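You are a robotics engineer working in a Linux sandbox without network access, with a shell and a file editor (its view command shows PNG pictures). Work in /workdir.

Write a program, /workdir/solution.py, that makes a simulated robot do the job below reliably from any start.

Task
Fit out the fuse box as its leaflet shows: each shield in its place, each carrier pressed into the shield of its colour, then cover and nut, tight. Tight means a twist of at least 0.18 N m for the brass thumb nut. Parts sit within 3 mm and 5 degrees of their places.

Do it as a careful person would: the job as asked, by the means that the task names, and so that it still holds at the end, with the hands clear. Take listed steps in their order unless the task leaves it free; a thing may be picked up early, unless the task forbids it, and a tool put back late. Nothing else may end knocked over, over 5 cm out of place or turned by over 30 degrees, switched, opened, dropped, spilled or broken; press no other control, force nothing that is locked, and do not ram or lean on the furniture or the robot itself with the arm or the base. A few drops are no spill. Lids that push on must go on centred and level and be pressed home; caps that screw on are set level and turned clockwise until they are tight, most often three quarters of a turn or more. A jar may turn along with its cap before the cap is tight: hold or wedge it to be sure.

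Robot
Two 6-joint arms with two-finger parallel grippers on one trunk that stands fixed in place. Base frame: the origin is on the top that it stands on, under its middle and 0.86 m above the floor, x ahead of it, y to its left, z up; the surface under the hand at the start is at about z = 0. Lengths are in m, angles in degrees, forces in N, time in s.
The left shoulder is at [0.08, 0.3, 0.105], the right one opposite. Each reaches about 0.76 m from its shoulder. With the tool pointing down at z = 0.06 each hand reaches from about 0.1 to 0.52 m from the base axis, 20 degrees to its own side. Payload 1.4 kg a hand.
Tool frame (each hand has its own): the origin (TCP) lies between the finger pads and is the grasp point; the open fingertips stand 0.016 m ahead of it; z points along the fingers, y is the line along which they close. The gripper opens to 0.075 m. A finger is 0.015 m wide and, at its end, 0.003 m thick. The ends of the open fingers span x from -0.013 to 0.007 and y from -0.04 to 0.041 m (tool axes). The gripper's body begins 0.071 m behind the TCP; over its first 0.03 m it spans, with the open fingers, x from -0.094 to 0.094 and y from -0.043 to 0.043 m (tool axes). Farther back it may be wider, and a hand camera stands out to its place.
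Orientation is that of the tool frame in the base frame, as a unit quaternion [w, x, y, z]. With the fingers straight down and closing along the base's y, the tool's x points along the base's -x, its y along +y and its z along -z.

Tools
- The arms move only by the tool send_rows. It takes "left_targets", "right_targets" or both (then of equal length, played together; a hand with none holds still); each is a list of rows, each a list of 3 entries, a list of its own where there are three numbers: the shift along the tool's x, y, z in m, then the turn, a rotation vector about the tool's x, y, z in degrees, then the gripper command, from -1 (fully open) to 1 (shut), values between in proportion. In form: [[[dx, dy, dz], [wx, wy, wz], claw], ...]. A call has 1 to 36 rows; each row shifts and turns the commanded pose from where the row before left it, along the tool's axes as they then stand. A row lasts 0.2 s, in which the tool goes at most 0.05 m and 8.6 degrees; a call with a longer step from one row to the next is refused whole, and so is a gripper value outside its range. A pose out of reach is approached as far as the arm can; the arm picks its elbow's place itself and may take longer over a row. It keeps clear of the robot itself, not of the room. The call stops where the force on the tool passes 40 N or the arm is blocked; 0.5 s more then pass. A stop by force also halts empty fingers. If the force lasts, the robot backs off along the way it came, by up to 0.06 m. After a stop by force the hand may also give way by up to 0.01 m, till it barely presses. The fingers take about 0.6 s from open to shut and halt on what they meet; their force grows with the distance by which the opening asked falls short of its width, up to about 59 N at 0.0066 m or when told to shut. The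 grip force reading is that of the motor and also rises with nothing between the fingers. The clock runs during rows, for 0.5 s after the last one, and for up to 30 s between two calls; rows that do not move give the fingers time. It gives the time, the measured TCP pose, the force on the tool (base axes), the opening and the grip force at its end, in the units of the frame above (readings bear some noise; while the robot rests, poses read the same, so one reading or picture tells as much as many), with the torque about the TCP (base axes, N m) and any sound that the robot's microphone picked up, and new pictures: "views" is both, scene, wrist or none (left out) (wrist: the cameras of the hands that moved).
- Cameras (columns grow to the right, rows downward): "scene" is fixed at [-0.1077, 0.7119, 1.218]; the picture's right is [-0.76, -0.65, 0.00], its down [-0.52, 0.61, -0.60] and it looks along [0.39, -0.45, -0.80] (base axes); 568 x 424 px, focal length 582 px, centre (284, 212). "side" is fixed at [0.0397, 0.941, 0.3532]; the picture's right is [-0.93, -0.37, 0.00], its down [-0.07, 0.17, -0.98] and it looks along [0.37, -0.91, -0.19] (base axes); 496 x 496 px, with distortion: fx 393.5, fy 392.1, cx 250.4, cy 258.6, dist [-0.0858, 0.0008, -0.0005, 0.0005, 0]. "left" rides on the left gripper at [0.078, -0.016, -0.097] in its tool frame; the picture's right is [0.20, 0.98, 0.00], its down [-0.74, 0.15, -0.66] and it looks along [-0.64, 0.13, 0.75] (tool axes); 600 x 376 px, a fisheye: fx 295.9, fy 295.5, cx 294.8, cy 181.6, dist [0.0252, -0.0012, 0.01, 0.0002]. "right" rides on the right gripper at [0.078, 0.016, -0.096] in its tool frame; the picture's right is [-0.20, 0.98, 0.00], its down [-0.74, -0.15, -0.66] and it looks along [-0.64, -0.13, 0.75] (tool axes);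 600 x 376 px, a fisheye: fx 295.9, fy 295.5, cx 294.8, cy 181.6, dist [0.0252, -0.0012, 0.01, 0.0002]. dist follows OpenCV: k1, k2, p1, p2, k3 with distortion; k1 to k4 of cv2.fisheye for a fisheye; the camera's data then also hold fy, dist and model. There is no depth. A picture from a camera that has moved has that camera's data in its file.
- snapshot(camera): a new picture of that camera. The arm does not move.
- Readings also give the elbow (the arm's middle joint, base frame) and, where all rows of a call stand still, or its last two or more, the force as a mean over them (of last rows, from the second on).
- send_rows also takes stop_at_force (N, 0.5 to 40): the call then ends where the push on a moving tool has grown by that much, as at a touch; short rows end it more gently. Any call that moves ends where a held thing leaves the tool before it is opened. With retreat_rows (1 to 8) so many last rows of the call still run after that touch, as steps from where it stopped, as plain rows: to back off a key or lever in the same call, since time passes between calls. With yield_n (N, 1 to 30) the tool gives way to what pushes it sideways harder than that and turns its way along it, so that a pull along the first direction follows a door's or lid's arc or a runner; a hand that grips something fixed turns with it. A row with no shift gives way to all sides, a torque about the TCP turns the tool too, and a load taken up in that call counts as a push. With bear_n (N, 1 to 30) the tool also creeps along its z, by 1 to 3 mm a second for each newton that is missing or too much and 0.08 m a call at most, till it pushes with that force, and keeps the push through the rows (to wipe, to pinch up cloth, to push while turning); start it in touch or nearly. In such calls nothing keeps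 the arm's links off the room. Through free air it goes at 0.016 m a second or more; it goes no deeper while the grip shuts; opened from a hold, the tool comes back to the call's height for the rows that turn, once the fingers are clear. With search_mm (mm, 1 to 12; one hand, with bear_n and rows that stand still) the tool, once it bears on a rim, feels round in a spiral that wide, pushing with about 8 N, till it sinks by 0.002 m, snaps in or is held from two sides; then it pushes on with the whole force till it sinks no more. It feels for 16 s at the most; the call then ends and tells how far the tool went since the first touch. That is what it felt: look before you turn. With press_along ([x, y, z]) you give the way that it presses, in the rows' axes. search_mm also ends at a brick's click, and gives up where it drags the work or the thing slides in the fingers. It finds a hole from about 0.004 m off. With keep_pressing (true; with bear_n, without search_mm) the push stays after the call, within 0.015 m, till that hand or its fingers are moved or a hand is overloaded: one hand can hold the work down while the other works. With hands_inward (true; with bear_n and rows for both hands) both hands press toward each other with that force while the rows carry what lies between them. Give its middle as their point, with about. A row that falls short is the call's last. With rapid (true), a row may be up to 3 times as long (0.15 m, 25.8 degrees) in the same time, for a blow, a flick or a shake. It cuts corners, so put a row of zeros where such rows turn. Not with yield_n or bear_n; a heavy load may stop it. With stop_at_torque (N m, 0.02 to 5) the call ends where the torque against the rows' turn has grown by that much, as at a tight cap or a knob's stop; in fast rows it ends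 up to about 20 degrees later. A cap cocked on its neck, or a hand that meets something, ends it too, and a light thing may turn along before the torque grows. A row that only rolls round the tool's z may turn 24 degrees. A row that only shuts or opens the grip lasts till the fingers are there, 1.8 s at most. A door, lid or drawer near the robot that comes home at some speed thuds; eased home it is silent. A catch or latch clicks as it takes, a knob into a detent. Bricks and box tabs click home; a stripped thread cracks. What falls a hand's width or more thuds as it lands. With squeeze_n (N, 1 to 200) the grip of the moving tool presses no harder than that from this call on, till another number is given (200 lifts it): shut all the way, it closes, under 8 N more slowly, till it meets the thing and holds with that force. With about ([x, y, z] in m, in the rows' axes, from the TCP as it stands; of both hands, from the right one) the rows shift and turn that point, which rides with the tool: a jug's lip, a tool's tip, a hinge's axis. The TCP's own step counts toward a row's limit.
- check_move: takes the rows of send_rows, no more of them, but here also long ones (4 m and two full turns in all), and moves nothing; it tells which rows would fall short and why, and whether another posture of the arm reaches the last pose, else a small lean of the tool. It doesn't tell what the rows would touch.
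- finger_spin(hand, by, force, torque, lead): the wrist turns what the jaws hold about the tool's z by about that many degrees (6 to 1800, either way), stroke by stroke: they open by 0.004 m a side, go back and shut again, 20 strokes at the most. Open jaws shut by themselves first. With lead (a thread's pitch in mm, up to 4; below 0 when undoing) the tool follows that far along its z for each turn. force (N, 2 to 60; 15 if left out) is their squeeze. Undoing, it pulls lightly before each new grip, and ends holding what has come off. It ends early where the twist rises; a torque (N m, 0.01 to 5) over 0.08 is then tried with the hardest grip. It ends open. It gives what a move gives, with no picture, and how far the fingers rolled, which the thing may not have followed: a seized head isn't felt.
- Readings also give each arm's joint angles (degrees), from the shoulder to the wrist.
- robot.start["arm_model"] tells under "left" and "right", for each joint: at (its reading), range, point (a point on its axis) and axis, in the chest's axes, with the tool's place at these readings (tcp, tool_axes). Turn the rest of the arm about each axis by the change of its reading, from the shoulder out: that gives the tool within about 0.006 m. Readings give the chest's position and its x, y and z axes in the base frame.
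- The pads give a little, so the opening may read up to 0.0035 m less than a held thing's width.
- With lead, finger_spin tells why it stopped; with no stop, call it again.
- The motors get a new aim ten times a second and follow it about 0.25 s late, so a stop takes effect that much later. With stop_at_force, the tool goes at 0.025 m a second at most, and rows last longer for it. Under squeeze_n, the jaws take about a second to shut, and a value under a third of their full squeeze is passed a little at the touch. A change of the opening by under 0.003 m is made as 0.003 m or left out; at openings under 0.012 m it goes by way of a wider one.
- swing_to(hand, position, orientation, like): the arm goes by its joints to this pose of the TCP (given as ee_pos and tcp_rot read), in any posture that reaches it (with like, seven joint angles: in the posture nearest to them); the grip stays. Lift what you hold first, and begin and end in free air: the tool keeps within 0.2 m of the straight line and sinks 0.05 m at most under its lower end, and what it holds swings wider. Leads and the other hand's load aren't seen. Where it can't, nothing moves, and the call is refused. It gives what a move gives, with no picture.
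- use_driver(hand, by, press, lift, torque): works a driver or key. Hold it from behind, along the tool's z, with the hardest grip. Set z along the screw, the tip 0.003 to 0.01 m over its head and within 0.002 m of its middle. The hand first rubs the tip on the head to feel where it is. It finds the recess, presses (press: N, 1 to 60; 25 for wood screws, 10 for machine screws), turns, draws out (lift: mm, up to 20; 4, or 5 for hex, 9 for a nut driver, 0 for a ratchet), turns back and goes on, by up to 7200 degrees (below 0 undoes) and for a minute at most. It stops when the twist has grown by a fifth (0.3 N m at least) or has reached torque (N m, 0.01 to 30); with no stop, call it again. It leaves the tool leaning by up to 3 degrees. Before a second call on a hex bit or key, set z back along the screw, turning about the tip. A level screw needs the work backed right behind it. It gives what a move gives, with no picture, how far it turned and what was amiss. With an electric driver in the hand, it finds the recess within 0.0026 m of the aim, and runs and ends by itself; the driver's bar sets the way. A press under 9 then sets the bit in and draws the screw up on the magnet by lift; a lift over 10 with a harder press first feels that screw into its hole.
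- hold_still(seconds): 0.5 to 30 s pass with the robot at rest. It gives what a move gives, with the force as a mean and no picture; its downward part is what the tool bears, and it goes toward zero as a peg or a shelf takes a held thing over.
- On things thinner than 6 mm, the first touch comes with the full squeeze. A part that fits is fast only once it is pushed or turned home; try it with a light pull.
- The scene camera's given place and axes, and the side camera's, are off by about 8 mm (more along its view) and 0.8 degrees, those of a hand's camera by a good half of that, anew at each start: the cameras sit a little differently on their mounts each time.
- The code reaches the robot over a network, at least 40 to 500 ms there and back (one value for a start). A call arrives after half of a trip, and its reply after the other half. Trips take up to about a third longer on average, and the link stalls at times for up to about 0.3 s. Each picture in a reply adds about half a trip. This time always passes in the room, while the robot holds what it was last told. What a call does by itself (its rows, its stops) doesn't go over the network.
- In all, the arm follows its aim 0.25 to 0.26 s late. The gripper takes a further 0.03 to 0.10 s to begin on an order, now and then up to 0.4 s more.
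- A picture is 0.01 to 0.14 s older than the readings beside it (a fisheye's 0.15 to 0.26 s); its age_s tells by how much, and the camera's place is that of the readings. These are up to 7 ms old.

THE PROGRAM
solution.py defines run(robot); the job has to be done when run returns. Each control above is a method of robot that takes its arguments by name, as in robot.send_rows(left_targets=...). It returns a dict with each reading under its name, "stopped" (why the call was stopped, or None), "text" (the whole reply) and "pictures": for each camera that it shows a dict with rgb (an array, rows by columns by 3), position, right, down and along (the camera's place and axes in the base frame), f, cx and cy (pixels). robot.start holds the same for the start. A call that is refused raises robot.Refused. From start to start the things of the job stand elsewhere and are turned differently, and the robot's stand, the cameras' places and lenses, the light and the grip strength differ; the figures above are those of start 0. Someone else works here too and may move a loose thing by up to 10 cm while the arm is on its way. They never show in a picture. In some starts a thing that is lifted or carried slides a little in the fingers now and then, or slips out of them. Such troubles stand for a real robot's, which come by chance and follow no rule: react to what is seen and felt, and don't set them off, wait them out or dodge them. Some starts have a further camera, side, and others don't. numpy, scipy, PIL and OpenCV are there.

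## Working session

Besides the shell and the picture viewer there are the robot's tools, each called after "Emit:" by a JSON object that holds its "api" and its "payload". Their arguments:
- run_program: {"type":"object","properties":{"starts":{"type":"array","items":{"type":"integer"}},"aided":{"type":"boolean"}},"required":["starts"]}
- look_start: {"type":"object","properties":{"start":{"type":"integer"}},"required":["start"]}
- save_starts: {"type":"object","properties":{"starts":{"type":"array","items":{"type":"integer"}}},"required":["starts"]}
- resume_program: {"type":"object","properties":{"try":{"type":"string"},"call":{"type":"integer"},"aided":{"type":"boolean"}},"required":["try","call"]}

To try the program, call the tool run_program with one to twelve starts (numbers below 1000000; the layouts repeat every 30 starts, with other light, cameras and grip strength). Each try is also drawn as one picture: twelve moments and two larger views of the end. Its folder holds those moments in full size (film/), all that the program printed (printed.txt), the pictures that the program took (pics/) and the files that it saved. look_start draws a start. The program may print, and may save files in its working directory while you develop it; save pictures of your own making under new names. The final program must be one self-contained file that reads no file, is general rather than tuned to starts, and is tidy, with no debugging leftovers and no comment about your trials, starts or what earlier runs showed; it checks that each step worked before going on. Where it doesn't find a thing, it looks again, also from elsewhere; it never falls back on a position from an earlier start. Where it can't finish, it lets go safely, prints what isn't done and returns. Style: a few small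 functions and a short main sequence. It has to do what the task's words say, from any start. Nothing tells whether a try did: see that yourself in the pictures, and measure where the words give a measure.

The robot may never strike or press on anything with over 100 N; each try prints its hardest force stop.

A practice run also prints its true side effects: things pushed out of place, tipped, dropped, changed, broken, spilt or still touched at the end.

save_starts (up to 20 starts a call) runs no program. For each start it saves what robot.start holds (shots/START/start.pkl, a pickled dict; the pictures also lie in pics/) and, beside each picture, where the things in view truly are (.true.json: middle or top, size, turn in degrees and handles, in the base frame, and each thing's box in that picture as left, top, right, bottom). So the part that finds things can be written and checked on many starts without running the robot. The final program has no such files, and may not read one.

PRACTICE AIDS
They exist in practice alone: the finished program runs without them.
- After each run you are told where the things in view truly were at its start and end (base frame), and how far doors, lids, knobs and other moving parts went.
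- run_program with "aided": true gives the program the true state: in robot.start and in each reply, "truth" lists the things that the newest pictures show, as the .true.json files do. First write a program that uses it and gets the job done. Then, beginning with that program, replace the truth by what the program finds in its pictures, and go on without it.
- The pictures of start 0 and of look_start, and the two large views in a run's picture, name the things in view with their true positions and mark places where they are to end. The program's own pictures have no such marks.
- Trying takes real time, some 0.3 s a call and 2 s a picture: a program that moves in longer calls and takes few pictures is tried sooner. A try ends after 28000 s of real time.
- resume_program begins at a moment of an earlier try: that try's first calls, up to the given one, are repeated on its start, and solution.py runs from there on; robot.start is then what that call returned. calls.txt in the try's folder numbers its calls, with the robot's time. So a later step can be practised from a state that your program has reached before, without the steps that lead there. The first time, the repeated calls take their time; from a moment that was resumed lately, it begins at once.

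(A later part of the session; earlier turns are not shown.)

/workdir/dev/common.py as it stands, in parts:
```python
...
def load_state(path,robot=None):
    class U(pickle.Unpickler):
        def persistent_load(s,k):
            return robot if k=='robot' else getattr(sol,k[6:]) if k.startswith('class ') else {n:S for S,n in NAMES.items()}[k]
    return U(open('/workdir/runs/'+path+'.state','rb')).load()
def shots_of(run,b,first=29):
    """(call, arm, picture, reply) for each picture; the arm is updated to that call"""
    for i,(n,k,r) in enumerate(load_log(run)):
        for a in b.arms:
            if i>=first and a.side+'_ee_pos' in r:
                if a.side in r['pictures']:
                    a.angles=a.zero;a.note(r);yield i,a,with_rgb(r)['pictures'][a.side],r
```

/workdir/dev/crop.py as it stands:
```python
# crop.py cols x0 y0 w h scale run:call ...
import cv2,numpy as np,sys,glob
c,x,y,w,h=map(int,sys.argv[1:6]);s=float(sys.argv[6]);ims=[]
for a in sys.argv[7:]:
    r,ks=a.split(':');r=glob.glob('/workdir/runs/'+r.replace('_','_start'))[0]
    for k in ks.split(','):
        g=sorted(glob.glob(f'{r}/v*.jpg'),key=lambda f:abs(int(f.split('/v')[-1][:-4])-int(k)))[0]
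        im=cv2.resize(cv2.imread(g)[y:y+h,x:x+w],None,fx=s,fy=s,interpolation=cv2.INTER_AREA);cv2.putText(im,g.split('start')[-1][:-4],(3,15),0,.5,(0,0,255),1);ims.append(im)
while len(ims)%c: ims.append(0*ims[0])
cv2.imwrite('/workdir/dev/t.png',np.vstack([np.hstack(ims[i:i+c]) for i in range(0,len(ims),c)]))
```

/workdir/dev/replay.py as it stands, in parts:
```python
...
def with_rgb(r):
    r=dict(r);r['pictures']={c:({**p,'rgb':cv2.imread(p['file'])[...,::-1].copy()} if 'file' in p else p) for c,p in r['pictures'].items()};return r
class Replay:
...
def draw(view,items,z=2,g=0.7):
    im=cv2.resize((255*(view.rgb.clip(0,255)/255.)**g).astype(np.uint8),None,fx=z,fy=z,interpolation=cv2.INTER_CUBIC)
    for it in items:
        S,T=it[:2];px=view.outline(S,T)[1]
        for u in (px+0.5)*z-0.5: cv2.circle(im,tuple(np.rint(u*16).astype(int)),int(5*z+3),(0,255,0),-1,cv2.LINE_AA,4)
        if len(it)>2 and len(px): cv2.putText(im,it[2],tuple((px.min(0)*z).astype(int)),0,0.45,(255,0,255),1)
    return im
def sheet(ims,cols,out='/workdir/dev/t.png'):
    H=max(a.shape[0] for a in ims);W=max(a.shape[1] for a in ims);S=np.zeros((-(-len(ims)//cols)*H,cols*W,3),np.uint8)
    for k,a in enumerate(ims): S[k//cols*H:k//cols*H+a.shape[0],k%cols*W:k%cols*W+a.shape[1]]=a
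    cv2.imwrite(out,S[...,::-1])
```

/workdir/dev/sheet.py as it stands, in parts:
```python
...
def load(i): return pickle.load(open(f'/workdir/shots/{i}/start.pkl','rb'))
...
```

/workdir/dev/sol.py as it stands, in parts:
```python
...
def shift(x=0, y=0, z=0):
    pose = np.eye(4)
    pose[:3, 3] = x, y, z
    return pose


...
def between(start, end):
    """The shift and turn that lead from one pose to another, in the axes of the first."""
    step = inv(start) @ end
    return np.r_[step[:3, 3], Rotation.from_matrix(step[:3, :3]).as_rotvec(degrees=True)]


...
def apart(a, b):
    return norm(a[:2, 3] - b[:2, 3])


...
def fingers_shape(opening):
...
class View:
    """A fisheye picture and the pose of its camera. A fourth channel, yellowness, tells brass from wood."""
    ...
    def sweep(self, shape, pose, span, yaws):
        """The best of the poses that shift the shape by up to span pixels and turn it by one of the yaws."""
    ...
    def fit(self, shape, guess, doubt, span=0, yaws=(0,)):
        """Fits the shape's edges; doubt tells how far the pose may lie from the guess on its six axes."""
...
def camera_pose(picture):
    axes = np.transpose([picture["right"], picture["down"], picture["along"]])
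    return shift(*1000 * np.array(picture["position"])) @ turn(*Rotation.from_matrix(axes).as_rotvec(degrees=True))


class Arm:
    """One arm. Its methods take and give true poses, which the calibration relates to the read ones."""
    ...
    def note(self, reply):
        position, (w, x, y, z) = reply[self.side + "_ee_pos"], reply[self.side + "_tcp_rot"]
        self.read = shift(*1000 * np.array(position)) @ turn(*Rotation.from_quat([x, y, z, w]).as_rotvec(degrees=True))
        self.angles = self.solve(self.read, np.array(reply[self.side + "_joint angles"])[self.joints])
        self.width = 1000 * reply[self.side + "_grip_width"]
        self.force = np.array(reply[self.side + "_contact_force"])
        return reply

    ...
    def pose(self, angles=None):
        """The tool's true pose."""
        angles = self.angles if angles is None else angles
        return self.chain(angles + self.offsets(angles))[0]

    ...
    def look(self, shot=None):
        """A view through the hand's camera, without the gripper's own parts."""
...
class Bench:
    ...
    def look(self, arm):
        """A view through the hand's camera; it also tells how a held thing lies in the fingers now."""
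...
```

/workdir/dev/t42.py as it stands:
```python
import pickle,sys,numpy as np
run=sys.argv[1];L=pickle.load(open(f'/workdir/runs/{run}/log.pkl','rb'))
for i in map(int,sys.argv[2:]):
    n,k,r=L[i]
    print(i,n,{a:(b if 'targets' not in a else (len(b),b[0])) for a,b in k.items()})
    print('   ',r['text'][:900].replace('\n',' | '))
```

```bash
cd /workdir/runs; echo == 180; sed -n '/state carriers/,$p' 027_start180/notes.txt | grep -v "gap" | cut -c1-150 | awk '/down/{d=$0;next} /AMISS/{print d} {print}'
```

```text
== 180
[465] state carriers after call 465
[467]     base 0.49 526 [-0.5 -0.7  0.2  0.   0.3  0.1]
[467] take cover left tilt 0 [414.3 219.3   0. ]
[469]     cover 0.83 94 [-0.1 -0.2  0.2 -0.   0.2 -0.3]
[472]     cover 0.82 94 [-1.1  0.1 -0.1 -0.1  0.1  0.3]
[476]    width 58.9
[480]     held cover 0.69  [ 0.1 -0.1  0.5 -0.  -0.2 -0. ]
[480]     base 0.87 49 [-0.   0.3 -0.   0.3  0.1  0.2]
[480]    rel [ 0.5 -0.  55.5 -0.5 -0.1 -0.4] TRUE [ 0.8 -0.4 55.  -1.   1. ]
[483]     held cover 0.66  [-0.1 -0.1  0.1 -0.  -0.   0. ]
[483]     base 0.92 48 [ 0.   0.1 -0.  -0.  -0.  -0.1]
[483]    rel [ 0.1 -0.9 46.1 -0.1 -0.2  0.1] TRUE [ 0.8 -0.4 45.   0.   0. ]
[493]    down [ 0.4  0.4  4.3  0.1  0.1 -0.2] [ 1.2 -0.5  2.3] []
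[493] AMISS the cover is caught on an edge
[497]     held cover 0.76  [-0.  -0.1 -0.1 -0.   0.2  0. ]
[505]     base 0.51 537 [ 0.  -0.1  0.1 -0.4 -0.1 -0.1]
[505] take cover left tilt 0 [413.6 220.9   1.3]
[507]     cover 0.82 94 [-0.6  0.1 -1.  -0.2  0.4 -0.2]
[510]     cover 0.80 96 [ 1.  -0.2 -0.2 -0.  -0.1 -0.1]
[514]    width 58.9
[518]     held cover 0.61  [-0.1 -0.1  0.5 -0.  -0.1 -0.1]
[518]     base 0.86 50 [-0.   0.1 -0.   0.4  0.1  0. ]
[518]    rel [ 1.4 -0.5 55.6 -0.3 -0.   0. ] TRUE [ 1.8 -0.4 55.   0.   1. ]
[521]     held cover 0.69  [ 0.  -0.  -0.  -0.  -0.  -0.1]
[521]     base 0.93 49 [ 0.   0.3 -0.   0.  -0.  -0.1]
[521]    rel [-0.5  0.  45.6 -0.  -0.1 -0.1] TRUE [ 0.8 -0.4 45.  -1.   0. ]
[531]    down [-0.1  1.1  3.7  0.2 -0.1  0.1] [-1.  -0.6  3.9] []
[531] AMISS the cover is caught on an edge
[535]     held cover 0.74  [-0.  -0.1  0.1 -0.   0.3 -0.1]
[543]     base 0.49 525 [-0.  -0.9 -0.  -0.3  0.  -0.1]
[543] take cover left tilt 0 [411.9 221.4   1.3]
[545]     cover 0.83 95 [-0.6  0.1 -1.   0.1  0.5 -0.1]
[548]     cover 0.79 96 [ 1.7  0.3  0.5  0.1 -0.1 -0.1]
[552]    width 58.9
[556]     held cover 0.66  [-0.1 -0.  -0.4 -0.  -0.2  0.2]
[556]     base 0.93 49 [-0.   0.9 -0.   0.3 -0.   0.3]
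[556]    rel [ 1.3 -1.2 57.1 -0.2 -0.4 -0.4] TRUE [ 1.8 -1.4 56.  -1.   1. ]
[559]     held cover 0.65  [-0.1 -0.   0.1 -0.  -0.   0.2]
[559]     base 0.88 49 [ 0.  -0.1  0.  -0.  -0.   0.1]
[559]    rel [ 0.2 -0.1 46.3 -0.  -0.2 -0.1] TRUE [ 0.8 -0.4 46.   0.   0. ]
[569]    down [-0.1  0.4  3.8  0.  -0.1  0. ] [0.2 0.4 1.1] []
[569] AMISS the cover is caught on an edge
[573]     held cover 0.73  [ 0.  -0.1 -5.2 -0.  -0.4 -0.2]
[581]     base 0.49 527 [ 0.1 -0.6 -0.1 -0.4 -0.  -0.3]
[581] take cover left tilt 0 [412.3 221.    2.2]
[583]     cover 0.84 94 [ 0.4 -0.2 -2.  -0.1  0.7 -0.5]
[586]     cover 0.79 95 [-0.1  0.   0.   0.  -0.   0. ]
[590]    width 59.0
[593] STOPPED left stopped in row 9 (left hand): the held thing left the tool; the commanded pose is now the measured o 43.8 [ 0.2 -0.2  0.2]
[569]    down [-0.1  0.4  3.8  0.  -0.1  0. ] [0.2 0.4 1.1] []
[593] AMISS the cover is no longer in the left hand
[595] find cover left [array([371.6, 195.1,   0.5])]
[597]     base 0.49 539 [ 0.6  0.1 -0.4 -0.3 -0.1 -0. ]
[597] take cover left tilt 0 [371.6 195.1   0.5]
[599]     cover 0.82 94 [-1.2  0.1  0.4 -0.   0.3 -0.2]
[602]     cover 0.76 96 [ 0.5  0.2 -0.2 -0.  -0.1  0. ]
[606]    width 58.9
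[610]     held cover 0.67  [-0.4 -0.1  0.  -0.  -0.1 -0.1]
[610]     base 0.88 49 [-0.  -0.1  0.   0.7  0.1 -0.1]
[610]    rel [-1.3 -0.3 55.1 -0.3 -0.1 -0.2] TRUE [-1.2 -0.4 54.  -1.   0. ]
[613]     held cover 0.68  [ 0.  -0.1 -0.  -0.  -0.  -0.1]
[613]     base 0.94 49 [ 0.  -0.2  0.  -0.   0.   0.1]
[613]    rel [ 0.9 -0.1 46.1 -0.2 -0.  -0.1] TRUE [ 1.8 -0.4 45.   0.   0. ]
[623]    down [ 0.8  1.2  4.2  0.   0.  -0.2] [0.4 0.4 2.6] []
[623] AMISS the cover is caught on an edge
[627]     held cover 0.68  [ 0.1 -0.1  0.   0.   0.1 -0.1]
```

```bash
cd /workdir/dev; python3 t42.py 027_start182 452 453 | cut -c1-420; python3 - <<'EOF'
import pickle
L=pickle.load(open('/workdir/runs/027_start182/log.pkl','rb'))
for i in (452,453): print(L[i][2]['text'].split('chest axes')[1])
EOF
grep -v gap ../runs/027_start182/notes.txt | grep -A12 "^\[43[89]\]\|^\[44" | head -14 | cut -c1-160; grep -h pushed ../runs/027_*/notes.txt | awk '{print $NF}' | sort | uniq -c; grep pushed ../runs/02[457]_*/notes.txt | grep False | cut -c1-150; python3 crop.py 3 0 0 1200 752 0.5 027_182:459,472,457 027_186:35,38,49
```

```text
452 send_rows {'left_targets': (23, [[-4.33310489594092e-05, 6.621377463773116e-05, 0.0019984339259140568], [2.6189103385735856e-16, 9.101763698708229e-17, 5.455437676858382e-16], 1.0]), 'stop_at_force': 27}
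    time: 763.5 | left_ee_pos: [0.2909, 0.1046, 0.0763] | left_tcp_rot: [-0.011, 0.654, 0.756, 0.004] | left_contact_force: [1.5, -2.9, 7.8] | left_moment: [-0.18, 0.25, 0.0] | left_grip_width: 0.0434 | left_grip_force: 55.0 | left_joint angles: [45.3, 16.2, 0.0, 97.4, 67.7, 90.3, -36.4] | left_elbow: [0.1259, 0.2329, 0.3591] | right_ee_pos: [0.2587, -0.259, 0.3276] | right_tcp_rot: [0.386, -0.073, 0.919, 0.043] | ri
453 send_rows {'left_targets': (23, [[-4.3754734142559924e-05, 1.6690197710772736e-05, 0.001999451664967296], [2.652841815716994e-17, -1.2920250533481244e-16, 7.542947508310638e-16], 1.0]), 'stop_at_force': 32}
    time: 767.2 | left_ee_pos: [0.2908, 0.1056, 0.0751] | left_tcp_rot: [0.0, 0.654, 0.757, 0.006] | left_contact_force: [-1.1, -1.6, 12.6] | left_moment: [-0.09, 0.05, 0.04] | left_grip_width: 0.043 | left_grip_force: 54.6 | left_joint angles: [45.4, 14.9, 0.0, 99.1, 66.1, 90.6, -36.3] | left_elbow: [0.122, 0.237, 0.3601] | right_ee_pos: [0.2587, -0.259, 0.3275] | right_tcp_rot: [0.386, -0.073, 0.919, 0.043] | right
: [[1.0, 0.0, 0.0001], [0.0, 1.0, 0.0], [-0.0001, 0.0, 1.0]]
stopped in row 19 (left hand): the force on the tool changed by as much as was asked; the commanded pose now lies on the row's line, as far along as the tool got
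: [[1.0, 0.0, 0.0001], [0.0, 1.0, 0.0], [-0.0001, 0.0, 1.0]]
stops so far: 1, the hardest at 44 N
stopped in row 14 (left hand): the force on the tool passed its limit at 44 N (the readings are from after the stop); the commanded pose is now the measured one
[441] take white carrier left tilt 0 [298.7  96.7  39.3]
[444]     white carrier 0.54 72 [ 0.6 -0.8  0.5  0.2  1.1  0.4]
[447]     white carrier 0.52 72 [ 0.4 -0.   0.4  0.1 -0.1 -0.1]
[451]    width 43.4
[452] STOPPED left stopped in row 19 (left hand): the force on the tool changed by as much as was asked; the commanded  43.4 [ 1.5 -2.9  7.8]
[453] STOPPED left stopped in row 14 (left hand): the force on the tool passed its limit at 44 N (the readings are from 43.0 [-1.1 -1.6 12.6]
[453]    pushed [ -0.4   1.  -10.    2.4   0.2   0.4] [-1.1 -1.6 12.6] False
[457]     white carrier 0.59 55 [ 0.7 -1.1  0.6  1.5  0.9 -0.8]
[457] PLACED white carrier [ 0.7 -1.1 -8.4  1.5  0.9 -0.8]
[457] state carriers after call 457
[459]     base 0.50 449 [-0.3 -0.2  0.3  0.3  0.2 -0.1]
[459] take cover left tilt 0 [401.1 185.1   0. ]
[461]     cover 0.76 92 [-0.9  0.4 -1.  -0.2  0.1 -0. ]
[464]     cover 0.78 93 [ 0.4 -0.2  0.2  0.   0.  -0. ]
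      1 False
     65 True
../runs/027_start182/notes.txt:[453]    pushed [ -0.4   1.  -10.    2.4   0.2   0.4] [-1.1 -1.6 12.6] False
```

View /workdir/dev/t.png

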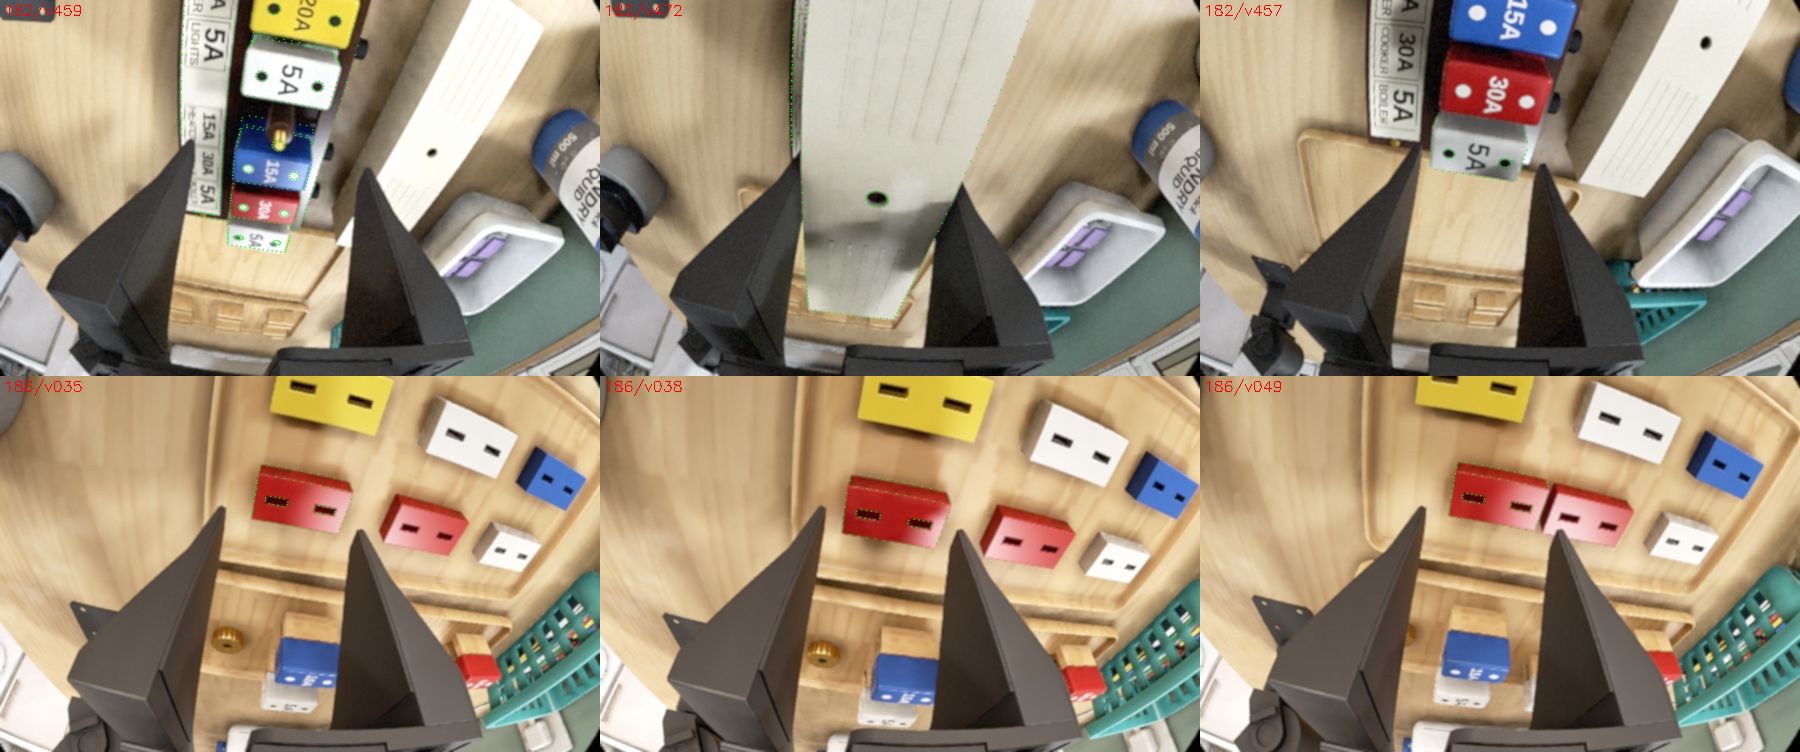

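```bash
cd /workdir/dev; cat > t47.py <<'EOF'
from common import *
import glob
for d in sorted(glob.glob('/workdir/runs/02[457]_*')):
    run=d.split('/')[-1];b=load_state(run+'/survey');st=pickle.load(open(d+'/log.pkl','rb'))[0][2];s=run[-3:]
    for a in b.arms:
        a.note(st);m0=inv(a.read)@camera_pose(st['pictures'][a.side]);s+='  %s %s err %s'%(a.side[0],(a.mount-m0)[:3,3],a.error[[1,2,3,4,6,7]])
    print(s)
EOF
python3 t47.py
```

```text
Traceback (most recent call last):
  File "/workdir/dev/t47.py", line 6, in <module>
    a.note(st);m0=inv(a.read)@camera_pose(st['pictures'][a.side]);s+='  %s %s err %s'%(a.side[0],(a.mount-m0)[:3,3],a.error[[1,2,3,4,6,7]])
    ~~~~~~^^^^
  File "/workdir/dev/sol.py", line 445, in note
    self.angles = self.solve(self.read, np.array(reply[self.side + "_joint angles"])[self.joints])
                                                                                     ^^^^^^^^^^^
AttributeError: 'Arm' object has no attribute 'joints'. Did you mean: 'points'?
```

```bash
cd /workdir/dev; sed -i 's/a.note(st);/a.joints=[0,1,3,4,5,6];a.note(st);/' t47.py; python3 t47.py; grep -h "gap\|width" ../runs/027_start186/notes.txt | head -8; python3 t42.py 027_start186 41 42 | cut -c1-400
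```

```text
120  l [ 2.2  1.1 -5.2] err [-0.9  0.5  0.  -2.4  0.8  0.1]  r [ 2.5  1.3 -3.8] err [-0.3  0.1  0.1  0.7  0.3  0. ]
121  l [ 5.9 -0.2 -0.6] err [-1.   0.7  0.6  1.4  0.6  0.3]  r [ 3.   2.5 -1.3] err [-0.6  0.7  3.  -0.2  0.8  0.2]
123  l [ 1.4 -4.  -2.3] err [-0.4  0.9  3.6  1.1  0.2  0.3]  r [ 2.1  3.2 -5.8] err [-0.4  0.2 -1.1  2.2  0.4  0.1]
124  l [ 1.4 -1.1 -1.3] err [ 0.2 -0.3 -1.3  2.2  0.1 -0.1]  r [3.1 1.  2.3] err [ 0.2 -0.3 -1.8  1.8 -0.2 -0.1]
125  l [-4.8 -1.  -1.6] err [-1.1  0.4 -1.4 -0.2  0.9  0.1]  r [ 1.1  5.4 -7.5] err [-0.1  0.   1.1  1.4  0.2  0. ]
127  l [5.5 1.  0.2] err [-1.1  1.4  3.3  1.1  1.1  0.5]  r [ 4.4 -1.  -3.7] err [-0.6  0.4  2.   0.3  0.8  0.1]
129  l [ 6.3 -2.7 -4.3] err [-0.1 -0.1 -1.5  0.2  0.2 -0. ]  r [ 1.   3.  -2.6] err [-0.5 -0.  -3.6  1.2  0.3 -0. ]
131  l [-8.9  3.2  4.7] err [-0.9  1.   1.5  0.4  1.   0.3]  r [ 5.  -0.5 -4.9] err [-0.1  0.4  1.4  0.7  0.   0.1]
133  l [ 0.2 -1.7  2.4] err [-0.9  0.2 -2.7  2.3  0.7  0.1]  r [-8.4 -1.9  1. ] err [-0.2  0.8  3.7 -1.1  0.8  0.2]
139  l [ 4.8 -4.6 -2.4] err [-0.3  0.8  1.7  1.6  0.3  0.3]  r [3.1 1.  2. ] err [-0.3  0.8  2.4 -0.4  0.3  0.2]
142  l [ 4.5 -3.6 -6.4] err [-1.4  0.8 -0.6  0.7  1.1  0.2]  r [ 7.7 -7.6  0.5] err [-0.1  0.4 -0.3 -1.7 -0.1  0.1]
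149  l [ 3.2  3.3 -9.1] err [-1.   0.7  0.9  3.7  0.7  0.2]  r [ 1.8 -0.8  0. ] err [-0.4  0.4  1.   1.7  0.4  0.1]
150  l [-5.9 -0.7 -1.4] err [-0.7  0.3  0.2 -2.6  0.8  0.1]  r [ 2.6 -3.2  1.2] err [-0.4  0.2  0.1  0.6  0.5  0. ]
151  l [ 1.1  1.4 -3.9] err [-1.   0.7  0.5  1.5  0.8  0.2]  r [2.1 4.8 1.1] err [-0.   0.6  3.  -0.2  0.2  0.2]
153  l [ 3.7 -0.9 -1.3] err [-0.3  0.8  3.6  1.1  0.1  0.3]  r [-2.   5.  -2.6] err [-0.2  0.2 -1.1  2.2  0.1  0.1]
157  l [ 6.2 -6.9 -3.8] err [-1.4  1.7  3.1  1.   1.   0.5]  r [-4.1  4.6 -5.1] err [-0.4  0.3  2.2  0.5  0.7  0.1]
159  l [ 0.8  2.3 -3. ] err [-0.6  0.1 -1.7  0.2  0.6  0. ]  r [-3.1 -2.5  8.3] err [-0.4 -0.2 -3.4  1.1  0.3 -0. ]
161  l [ 6.   0.8 -3. ] err [-1.5  1.5  1.7  0.3  1.1  0.5]  r [-7.5  3.6  2. ] err [-0.2  0.6  1.3  0.7  0.1  0.2]
163  l [-0.7  2.4 -1.2] err [-0.8  0.2 -2.7  2.2  0.7  0.1]  r [ 4.1 -0.9 -1.8] err [-0.   0.6  3.7 -1.1  0.7  0.2]
165  l [-0.9 -1.6  4.2] err [-0.3  0.5  0.6  2.1  0.2  0.2]  r [ 3.6  2.1 -6.4] err [ 0.1 -0.  -1.4 -0.   0.1 -0. ]
169  l [12.1 -0.9 -6.3] err [-0.3  0.6  2.   1.5  0.5  0.2]  r [ 3.2 -1.4 -3.4] err [-0.4  0.8  2.4 -0.4  0.5  0.2]
172  l [-0.9 -4.3  0.2] err [-1.5  0.8 -0.6  0.8  1.   0.2]  r [ 2.9 -3.1  1.9] err [-0.1  0.3 -0.3 -1.6 -0.1  0.1]
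176  l [-1.6 -0.4 -2.7] err [-1.2  0.6 -1.2 -0.1  1.   0.2]  r [ 3.4  6.  -3.1] err [-0.3  0.5  1.9  1.3  0.4  0.1]
179  l [ 5.   2.  -5.9] err [-0.8  0.5  0.8  3.7  0.5  0.2]  r [ 4.1  2.2 -1.4] err [-0.5  0.4  1.   1.8  0.7  0.1]
180  l [ 2.6 -5.9 -2.7] err [-0.8  0.2  0.2 -2.4  0.9  0.1]  r [ 0.9  3.4 -3.3] err [-0.5  0.2  0.2  0.6  0.6  0. ]
181  l [-4.2 -3.2  5.3] err [-1.   0.6  0.8  1.5  0.8  0.2]  r [ 4.9  0.9 -3.5] err [-0.   0.5  3.  -0.2  0.2  0.1]
182  l [0.5 7.  8.5] err [-1.4  0.5 -2.4  0.6  1.2  0.2]  r [ 6.8  3.6 -4.1] err [ 0.3 -0.4 -0.4 -0.1  0.2 -0.1]
183  l [-0.7 -4.7  3.1] err [-0.3  0.7  3.7  1.   0.3  0.2]  r [10.3  1.8 -3.8] err [-0.2 -0.  -0.9  2.3  0.4 -0. ]
184  l [-1.  -3.  -0.1] err [ 0.2 -0.3 -1.3  2.1  0.1 -0. ]  r [ 4.   0.6 -6.6] err [-0.2 -0.2 -1.8  1.8  0.1 -0. ]
185  l [-2.6  1.9 -5.1] err [-1.   0.5 -1.6 -0.2  0.8  0.2]  r [ 4.2 -1.6 -2.7] err [ 0.4 -0.2  1.3  1.6 -0.1 -0. ]
186  l [-5.4  0.9  7.2] err [ 0.2  0.5 -1.6 -1.6  0.7  0.1]  r [ 7.6  3.9 -4.5] err [-0.3  0.1 -1.  -1.   0.3  0. ]
187  l [12.2  2.6 -0.9] err [-1.   1.5  3.3  1.3  1.   0.5]  r [-1.6  3.7 -0.8] err [-0.2  0.4  1.9  0.3  0.3  0.1]
188  l [ 7.8 -4.  -6.4] err [-1.   1.2  1.9  0.   0.5  0.4]  r [-7.3 -1.9  0. ] err [-0.4  0.4  1.7  0.7  0.5  0.1]
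189  l [ 1.1 -0.1 -1.6] err [-0.2  0.  -1.8  0.1  0.2  0. ]  r [-1.6 -3.1 10. ] err [ 0.3 -0.5 -3.2  1.4 -0.2 -0.1]
190  l [ 4.6 -0.7 -1. ] err [0.3 0.3 2.1 1.4 0.1 0.1]  r [ 7.8 -3.2 -8. ] err [-0.  -0.5 -1.6  1.7  0.3 -0.1]
191  l [ 5.4 -4.3 -5.9] err [-1.5  1.3  1.8  0.5  1.3  0.4]  r [-2.4 -2.2  4.9] err [-0.5  0.7  1.3  0.7  0.3  0.2]
[36]       gap [ 0.9 -0.4 -0.1]
[37]       gap [-0.2 -0.2  0.1]
[39]       gap [ 0.4 -0.5  0.8]
[40]       gap [-0.4 -0.5 -0.7]
[41]       gap [-0.4  0.3 -0.3]
[42]    width 0.0
[50]       gap [ 0.4 -0.  -0.7]
[51]       gap [ 0.6 -1.2  2.4]
41 send_rows {'left_targets': (1, [[-0.0003274015603496423, -0.0002182676097457943, 0.0036567583816805075], [-0.038376141899104724, -0.006218927894139016, 0.04554255720055865], -0.41333333333333333])}
    time: 99.6 | left_ee_pos: [0.2127, -0.061, 0.037] | left_tcp_rot: [0.004, 0.727, 0.686, 0.013] | left_contact_force: [-0.2, 0.0, 0.5] | left_moment: [0.0, 0.01, 0.01] | left_grip_width: 0.053 | left_grip_force: 0.1 | left_joint angles: [70.3, 38.2, 0.0, 73.8, 68.2, 91.6, -23.0] | left_elbow: [0.1219, 0.128, 0.313] | right_ee_pos: [0.2582, -0.2615, 0.3269] | right_tcp_rot: [0.378, -0.075, 0.922
42 send_rows {'left_targets': (2, [[-7.105427357601002e-18, -2.842170943040401e-17, 0.0], [3.4018234468803777e-17, 5.686255949869339e-17, 5.380738766605591e-16], 1.0]), 'squeeze_n': 25}
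    time: 102.6 | left_ee_pos: [0.2123, -0.0603, 0.0367] | left_tcp_rot: [0.002, 0.728, 0.686, 0.015] | left_contact_force: [-0.7, 1.9, 1.3] | left_mean force: [-0.36, -0.42, 2.98] | left_moment: [0.0, -0.03, -0.03] | left_grip_width: 0.0 | left_grip_force: 39.7 | left_joint angles: [70.4, 38.2, 0.0, 73.9, 68.4, 91.8, -23.1] | left_elbow: [0.1219, 0.127, 0.3131] | right_ee_pos: [0.2582, -0.2615, 0
```

```bash
cd /workdir/dev; cat > t48.py <<'EOF'
from common import *
run=sys.argv[1];R=Replay(run);arms=[Arm(R,'left'),Arm(R,'right')];ims=[]
for arm in arms[:1]:
    shots=[]
    for n,k,r in R.L[1:33]:
        if arm.side in r['pictures']:
            r=arm.note(with_rgb(r));shots.append((r['pictures'][arm.side],arm.angles))
    view = View({**shots[0][0], "rgb": np.mean([p["rgb"] for p, _ in shots], 0)}, arm.mount)
    F=fingers_shape(arm.width);out=[]
    for depth in range(-25,26,5):
        s=view.sweep(F, shift(*depth * arm.mount[:3, 2]), 27, (0,));f=view.fit(F,s,(8,8,8,.4,.4,.4));f2=view.fit(F,f.pose,(8,8,8,.4,.4,.4))
        print(depth,'%.2f'%f.score,between(np.eye(4),inv(f.pose)),'%.2f'%f2.score,between(np.eye(4),inv(f2.pose)));out.append(f)
    ims.append(draw(view,[(F,max(out[3:8],key=lambda f:f.score).pose)],2))
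sheet(ims,1)
b=load_state(run+'/survey')
for i,a,p,r in shots_of(run,b,33):
    if i>40: break
    a.load=None;v=a.look((p,a.angles));t=min((t for t in b.things if t.shape is SHIELD),key=lambda t:apart(t.pose,a.pose()))
    for dz in (-8,0,8):
        f=v.fit(SHIELD,shift(z=dz)@t.pose,(8,8,8,2,2,5),12);print(i,dz,'%.2f'%f.score,between(t.pose,f.pose),a.pose()[:3,3])
EOF
python3 t48.py 027_start186
```

```text
-25 0.45 [-10.6   5.2  16.4  -0.2   0.1   0.1] 0.46 [-10.6   5.2  16.4  -0.3   0.2   0.1]
-20 0.67 [-8.5  3.5 13.2 -0.3  0.   0.1] 0.68 [-8.5  3.5 13.2 -0.3  0.1  0.2]
-15 0.67 [-8.5  3.5 13.1 -0.3  0.   0.1] 0.67 [-8.5  3.6 13.2 -0.3  0.   0.2]
-10 0.38 [-5.5  0.9  7.2  0.1 -0.1 -0.2] 0.62 [-8.5  3.5 12.8 -0.3 -0.1 -0. ]
-5 0.37 [-5.2  0.7  6.7  0.1 -0.1 -0.1] 0.39 [-5.6  0.9  7.2  0.2 -0.1 -0.2]
0 0.26 [ 0.4 -3.8 -2.6  0.3 -0.3 -0.2] 0.31 [ 0.4 -3.9 -3.1  0.4 -0.4 -0.4]
5 0.26 [ 0.4 -3.8 -2.6  0.3 -0.3 -0.2] 0.30 [ 0.4 -4.  -3.1  0.4 -0.4 -0.4]
10 0.26 [ 0.4 -3.8 -2.7  0.3 -0.3 -0.2] 0.30 [ 0.4 -3.9 -3.1  0.4 -0.4 -0.4]
15 0.30 [  7.5  -9.4 -16.9   0.1  -0.   -0.1] 0.30 [  7.4  -9.5 -16.9   0.1  -0.1  -0.2]
20 0.30 [  7.7  -9.6 -17.3   0.1  -0.   -0.1] 0.31 [  7.8  -9.7 -17.5   0.2  -0.1  -0.2]
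25 0.28 [  9.8 -11.4 -20.9   0.1  -0.   -0.1] 0.29 [  9.7 -11.4 -20.8   0.2  -0.1  -0.2]
35 -8 0.60 [-0.2  2.4  1.1 -0.7 -1.  -0.8] [211.4 -62.5  52.3]
35 0 0.59 [-0.2  2.4  1.1 -0.7 -1.  -0.8] [211.4 -62.5  52.3]
35 8 0.60 [-0.3  2.4  1.2 -0.8 -1.  -0.9] [211.4 -62.5  52.3]
38 -8 0.62 [-0.1  2.3  1.2 -0.1 -1.7 -0.6] [214.4 -62.4  39.8]
38 0 0.62 [-0.1  2.3  1.3 -0.2 -1.7 -0.6] [214.4 -62.4  39.8]
38 8 0.61 [-0.2  2.2  1.4 -0.3 -1.6 -0.8] [214.4 -62.4  39.8]
```

View /workdir/dev/t.png

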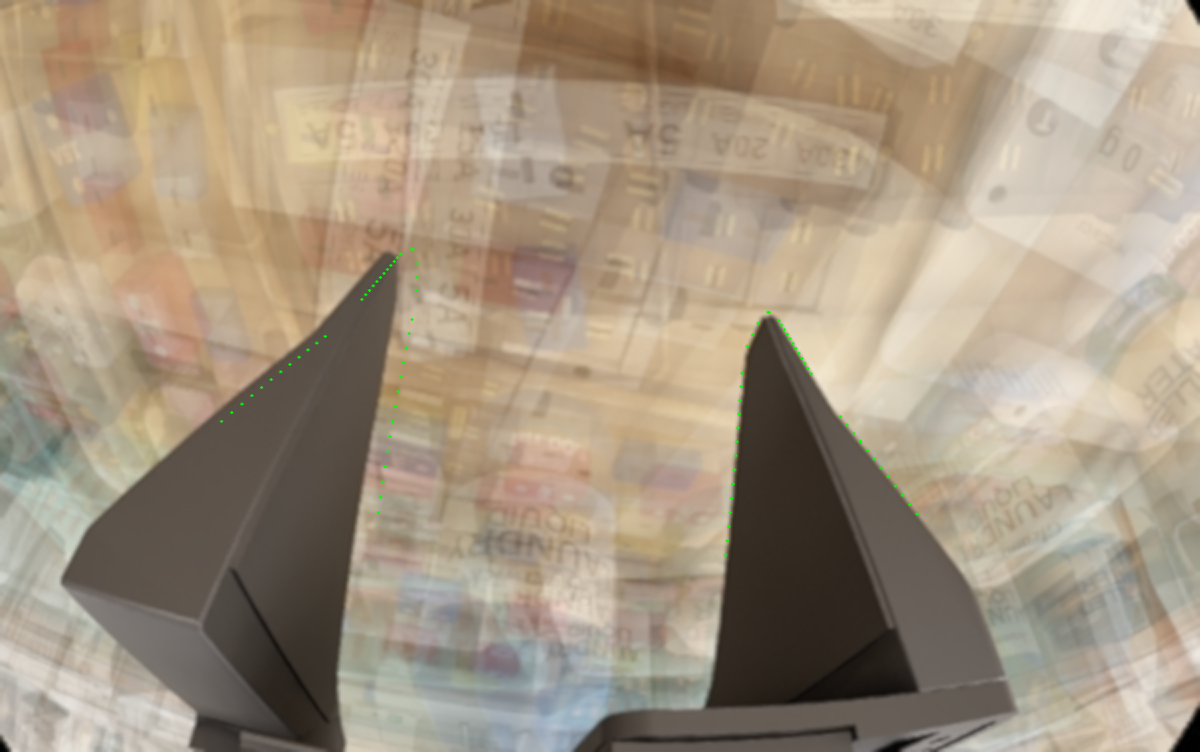

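```bash
cd /workdir/dev; cat > t49.py <<'EOF'
from common import *
import glob
for d in sorted(glob.glob('/workdir/runs/02[457]_*')):
    run=d.split('/')[-1];R=Replay(run);s=run[-3:];b=load_state(run+'/survey')
    for arm,old in zip([Arm(R,'left'),Arm(R,'right')],b.arms):
        shots=[]
        for n,k,r in R.L[1:33]:
            if arm.side in r['pictures']:
                r=arm.note(with_rgb(r));shots.append((r['pictures'][arm.side],arm.angles))
        view = View({**shots[0][0], "rgb": np.mean([p["rgb"] for p, _ in shots], 0)}, arm.mount)
        F=fingers_shape(arm.width);D=(8,8,8,.4,.4,.4)
        fits=[view.fit(F,view.sweep(F, shift(*depth * arm.mount[:3, 2]), 39, (0,)),D) for depth in range(-28,29,4)]
        f=max(fits,key=lambda f:f.score);f2=view.fit(F,f.pose,D)
        second=max([g.score for g in fits if norm(g.pose[:3,3]-f.pose[:3,3])>3])
        s+='   %.2f %.2f second %.2f diff %s'%(f.score,f2.score,second,(inv(f2.pose)@arm.mount-old.mount)[:3,3])
    print(s,flush=True)
EOF
python3 t49.py; python3 - <<'EOF'
import pickle
L=pickle.load(open('/workdir/runs/027_start182/log.pkl','rb'))
for i in list(range(385,395))+list(range(432,460)):
    n,k,r=L[i];s='right' if 'right_targets' in k else 'left'
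    t=[(t['name'][:5],t['centre'],t['tilt']) for t in r.get('truth',[]) if t['name']=='white fuse carrier' and abs(t['centre'][1]-.096)<.01]
    print(i,s,r.get(s+'_ee_pos'),r.get(s+'_contact_force'),r.get(s+'_moment'),r.get('heard'),t)
EOF
```

```text
120   0.72 0.74 second 0.44 diff [ 0.3 -0.3  0.3]   0.73 0.73 second 0.46 diff [ 0.1 -0.   0.1]
121   0.71 0.72 second 0.50 diff [ 0.2 -0.   0.2]   0.71 0.70 second 0.42 diff [0. 0. 0.]
123   0.67 0.67 second 0.38 diff [ 0.  -0.1 -0.1]   0.69 0.69 second 0.42 diff [-0.1  0.1 -0. ]
124   0.70 0.71 second 0.44 diff [ 0.1 -0.3  0.1]   0.72 0.70 second 0.31 diff [0.  0.3 0.1]
125   0.71 0.73 second 0.44 diff [-0.  -0.2 -0. ]   0.67 0.70 second 0.42 diff [0.2 0.1 0.2]
127   0.72 0.72 second 0.43 diff [-0.  -0.1  0.1]   0.74 0.74 second 0.41 diff [-0.1  0.1 -0. ]
129   0.70 0.70 second 0.43 diff [-0.  -0.1 -0. ]   0.69 0.69 second 0.40 diff [0.  0.  0.1]
131   0.69 0.71 second 0.43 diff [ 0.1 -0.1  0.2]   0.74 0.74 second 0.43 diff [-0.  0. -0.]
133   0.74 0.75 second 0.38 diff [-0.1 -0.1 -0. ]   0.76 0.76 second 0.45 diff [ 0. -0. -0.]
139   0.70 0.70 second 0.40 diff [-0.1 -0.  -0. ]   0.72 0.71 second 0.38 diff [-0. -0.  0.]
142   0.71 0.71 second 0.44 diff [ 0.1 -0.2  0.1]   0.74 0.75 second 0.31 diff [-0.1  0.1  0. ]
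149   0.72 0.72 second 0.44 diff [ 0.   0.  -0.1]   0.72 0.74 second 0.40 diff [ 0.2 -0.   0.2]
150   0.69 0.69 second 0.41 diff [ 0.1 -0.1  0.1]   0.77 0.77 second 0.37 diff [-0.1  0.2 -0. ]
151   0.70 0.69 second 0.40 diff [-0.1 -0.2 -0. ]   0.68 0.69 second 0.39 diff [0.1 0.2 0.1]
153   0.67 0.67 second 0.43 diff [ 0.1 -0.1  0.2]   0.72 0.73 second 0.47 diff [0.1 0.1 0.2]
157   0.72 0.73 second 0.40 diff [0.2 0.1 0.2]   0.71 0.70 second 0.42 diff [ 0.1 -0.  -0. ]
159   0.73 0.74 second 0.42 diff [-0.  -0.3  0.2]   0.73 0.74 second 0.29 diff [ 0.1 -0.   0.1]
161   0.73 0.72 second 0.34 diff [-0.1 -0.   0.1]   0.68 0.66 second 0.41 diff [0.1 0.1 0.1]
163   0.65 0.66 second 0.41 diff [ 0.3 -0.2  0.3]   0.78 0.74 second 0.32 diff [ 0.  0. -0.]
165   0.70 0.72 second 0.44 diff [ 0.2 -0.1  0.2]   0.73 0.75 second 0.44 diff [ 0.  -0.1 -0.1]
169   0.73 0.73 second 0.40 diff [-0.1 -0.2 -0.1]   0.74 0.75 second 0.40 diff [-0.   0.4  0.1]
172   0.67 0.67 second 0.42 diff [ 0.1 -0.1  0.1]   0.76 0.78 second 0.35 diff [0.1 0.2 0.1]
176   0.69 0.69 second 0.42 diff [ 0.  -0.2  0.1]   0.71 0.71 second 0.39 diff [ 0.   0.  -0.1]
179   0.73 0.75 second 0.45 diff [0.4 0.1 0.3]   0.71 0.73 second 0.39 diff [ 0.2 -0.   0.3]
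180   0.73 0.73 second 0.41 diff [-0.1 -0.1 -0.1]   0.72 0.73 second 0.41 diff [0.2 0.  0.2]
181   0.64 0.65 second 0.41 diff [ 0.1 -0.1  0. ]   0.70 0.69 second 0.40 diff [-0.  0. -0.]
182   0.76 0.75 second 0.40 diff [ 0.  -0.1  0. ]   0.73 0.72 second 0.43 diff [-0.  -0.1 -0. ]
183   0.68 0.68 second 0.40 diff [ 0.  -0.1 -0. ]   0.70 0.72 second 0.45 diff [0.2 0.3 0.3]
184   0.70 0.70 second 0.41 diff [-0.1 -0.  -0. ]   0.71 0.70 second 0.40 diff [ 0.2 -0.   0.2]
185   0.73 0.74 second 0.44 diff [ 0. -0. -0.]   0.73 0.74 second 0.38 diff [0.1 0.1 0.1]
186   0.67 0.68 second 0.39 diff [-3.1  2.4  5.9]   0.73 0.73 second 0.38 diff [0.  0.2 0.1]
187   0.71 0.71 second 0.44 diff [-0.1 -0.3  0. ]   0.72 0.71 second 0.37 diff [-0.1  0.1  0.1]
188   0.69 0.70 second 0.41 diff [0.  0.1 0. ]   0.73 0.74 second 0.46 diff [ 0.2 -0.1  0.1]
189   0.73 0.72 second 0.42 diff [-0.1 -0.1 -0.1]   0.75 0.74 second 0.38 diff [-0.1  0.1 -0.1]
190   0.70 0.70 second 0.44 diff [-0.  -0.1  0. ]   0.76 0.77 second 0.45 diff [-0.   0.1  0. ]
191   0.72 0.72 second 0.40 diff [-0.2 -0.3  0.1]   0.74 0.73 second 0.38 diff [0. 0. 0.]
385 right [0.291, 0.0867, 0.1075] [2.0, 2.5, 0.1] [-0.02, 0.01, -0.04] None []
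386 right [0.291, 0.0866, 0.1075] [0.0, 2.4, 0.0] [-0.02, -0.01, 0.02] None []
387 right [0.2911, 0.0853, 0.1038] [1.6, 3.5, 1.3] [-0.03, 0.0, -0.01] None []
388 right [0.2916, 0.0854, 0.1026] [1.1, 2.8, 0.7] [-0.02, -0.01, 0.01] None []
389 right [0.2911, 0.0869, 0.0914] [1.8, 2.7, 1.0] [-0.03, -0.01, 0.0] None []
390 right [0.2919, 0.0861, 0.0812] [1.7, 2.2, 0.7] [-0.01, -0.03, 0.0] None []
391 right [0.291, 0.0864, 0.0808] [1.1, 2.6, 0.3] [-0.07, -0.03, 0.0] None []
392 right [0.2917, 0.0866, 0.1071] [-2.8, -3.6, -2.5] [0.01, -0.02, -0.01] None []
393 left [0.2471, 0.3766, 0.3236] [0.2, -0.5, -0.6] [0.01, -0.04, 0.02] None []
394 right [0.2593, -0.2583, 0.3274] [-0.4, 0.9, -0.3] [-0.02, 0.01, -0.02] None []
432 right [0.2914, 0.0889, 0.1072] [0.6, 3.0, 0.5] [-0.02, 0.01, -0.02] None [('white', [0.293, 0.094, 0.081], 1)]
433 right [0.2912, 0.0892, 0.1046] [1.3, 2.9, 0.2] [0.0, 0.02, 0.06] None [('white', [0.293, 0.094, 0.078], 1)]
434 right [0.2911, 0.0893, 0.1045] [1.9, 2.7, 0.2] [-0.03, 0.01, 0.01] None [('white', [0.293, 0.094, 0.078], 1)]
435 right [0.2907, 0.0898, 0.1016] [3.2, 4.1, 1.1] [-0.06, 0.02, -0.03] None [('white', [0.293, 0.095, 0.075], 0)]
436 right [0.2912, 0.0891, 0.1] [1.8, 3.3, 1.2] [0.0, 0.0, 0.03] None [('white', [0.292, 0.095, 0.074], 0)]
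437 right [0.2917, 0.0893, 0.091] [2.3, 2.2, 3.2] [-0.01, -0.01, -0.04] None [('white', [0.292, 0.096, 0.065], 1)]
438 right [0.2905, 0.0895, 0.0882] [-0.8, -0.1, 5.0] [0.0, 0.01, -0.03] None [('white', [0.292, 0.095, 0.063], 1)]
439 right [0.2905, 0.0894, 0.0885] [1.0, 1.5, 0.3] [-0.01, 0.0, 0.03] None [('white', [0.292, 0.095, 0.063], 1)]
440 right [0.2904, 0.0898, 0.1113] [-1.2, -2.4, -0.4] [0.03, 0.0, -0.01] None [('white', [0.292, 0.095, 0.063], 1)]
441 left [0.247, 0.3762, 0.3227] [0.3, -0.6, -0.3] [0.0, -0.02, -0.01] None [('white', [0.292, 0.095, 0.063], 1)]
442 right [0.2591, -0.2588, 0.3266] [0.2, -0.9, -1.6] [0.0, -0.02, -0.01] None [('white', [0.292, 0.095, 0.063], 1)]
443 left [0.2934, 0.1048, 0.1226] [-1.6, 0.2, -1.2] [-0.02, -0.03, 0.03] None [('white', [0.292, 0.095, 0.063], 1)]
444 left [0.2934, 0.1047, 0.1226] [-0.7, 1.6, 0.2] [0.01, -0.02, 0.02] None [('white', [0.292, 0.095, 0.063], 1)]
445 left [0.2926, 0.105, 0.1174] [-0.1, -0.2, 1.5] [0.04, -0.01, 0.0] None [('white', [0.292, 0.095, 0.063], 1)]
446 left [0.292, 0.1035, 0.112] [0.7, 0.2, 0.9] [0.01, 0.0, 0.05] None [('white', [0.292, 0.095, 0.063], 1)]
447 left [0.292, 0.1035, 0.1119] [-0.8, 0.3, 0.6] [0.0, 0.01, 0.01] None [('white', [0.292, 0.095, 0.063], 1)]
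448 left [0.2919, 0.1037, 0.1085] [-0.4, -0.8, 0.1] [0.04, 0.0, 0.01] None [('white', [0.292, 0.095, 0.063], 1)]
449 left [0.2917, 0.1034, 0.0975] [0.6, 0.0, 0.4] [0.03, -0.03, -0.03] None [('white', [0.292, 0.095, 0.063], 1)]
450 left [0.2908, 0.1035, 0.0897] [0.0, -0.6, 1.3] [0.01, -0.01, -0.03] None [('white', [0.292, 0.095, 0.063], 1)]
451 left [0.2909, 0.1037, 0.0891] [-1.3, 1.8, -0.3] [0.02, 0.01, 0.02] None [('white', [0.292, 0.095, 0.063], 2)]
452 left [0.2909, 0.1046, 0.0763] [1.5, -2.9, 7.8] [-0.18, 0.25, 0.0] None [('white', [0.292, 0.096, 0.052], 3)]
453 left [0.2908, 0.1056, 0.0751] [-1.1, -1.6, 12.6] [-0.09, 0.05, 0.04] None [('white', [0.292, 0.096, 0.052], 3)]
454 left [0.2905, 0.1065, 0.073] [-0.8, 1.8, 0.4] [0.02, -0.03, -0.04] None [('white', [0.292, 0.096, 0.052], 3)]
455 left [0.2905, 0.1071, 0.0956] [0.2, 0.7, -1.1] [0.01, -0.05, -0.02] None [('white', [0.292, 0.096, 0.052], 3)]
456 left [0.2905, 0.1061, 0.0998] [1.5, -0.7, 0.9] [0.0, 0.01, 0.01] None [('white', [0.292, 0.096, 0.052], 3)]
457 left [0.2906, 0.1061, 0.0997] [1.1, -1.2, 0.1] [-0.02, 0.0, 0.0] None [('white', [0.292, 0.096, 0.052], 3)]
458 left [0.285, 0.1946, 0.1186] [0.3, -0.8, 0.0] [0.0, -0.02, -0.03] None [('white', [0.292, 0.096, 0.052], 3)]
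459 left [0.285, 0.1946, 0.1186] [1.0, -0.8, 1.0] [-0.01, -0.03, 0.01] None [('white', [0.292, 0.096, 0.052], 3)]
```

```bash
cd /workdir/dev; python3 - <<'EOF'
import pickle,glob,collections,numpy as np
C=collections.Counter()
for d in sorted(glob.glob('/workdir/runs/02[457]_*')):
    L=pickle.load(open(d+'/log.pkl','rb'));s=''
    for i,(n,k,r) in enumerate(L):
        if 'stop_at_force' in k: C[k['stop_at_force'],str(r.get('heard')),(r['stopped'] or '')[-75:-50]]+=1;s+=' %d%s'%(k['stop_at_force'],'*' if r.get('heard') else '')
        elif r.get('heard'): s+=' (%s@%d)'%(r['heard'],i)
    print(d[-3:],s)
print(C)
EOF
```

```text
120 
121 
123 
124  27* 27* 27* 27* 27* 27*
125  27* 27* 27* 27* 27* 27*
127 
129 
131  27* 27* 27* 27* 27* 27* 27 32 27 32 27 32 27 32 27 32 27 32 27 32
133 
139  27* 27* 27* 27* 27* 27*
142  27* 27* 27* 27* 27* 27*
149 
150  27* 27* 27* 27* 27* 27*
151  27* 27* 27* 27* 27* 27*
153  27* 27* 27* 27* 27* 27*
157  27* 27* 27* 27* 27* 27*
159  27* 27* 27* 27* 27* 27*
161  27* 27* 27* 27* 27* 27*
163  27* 27* 27* 27* 27* 27*
165  27* 27* 27* 27* 27* 27*
169  27* 27* 27* 27* 27* 27*
172  27* 27* 27* 27* 27*
176  27* 27* 27* 27* 27* 27*
179  27* 27* 27* 27* 27* 27*
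180  27* 27* 27* 27* 27* 27* (thud@593)
181  27* 27* 27* 27* 27* 27*
182  27* 27* 27* 27* 27* 27 32
183  27* 27* 27* 27* 27* 27*
184  27* 27* 27* 27* 27* 27*
185  27* 27* 27* 27* 27* 27*
186 
187  27* 27* 27* 27* 27* 27*
188  27* 27* 27* 27* 27* 27*
189  27* 27* 27* 27* 27* 27*
190  27* 27* 27* 27* 27* 27*
191  27* 27* 27* 27* 27* 27*
Counter({(27, 'snap', 'the commanded pose now li'): 166, (27, 'None', 'the commanded pose now li'): 8, (32, 'None', 'adings are from after the'): 8})
```

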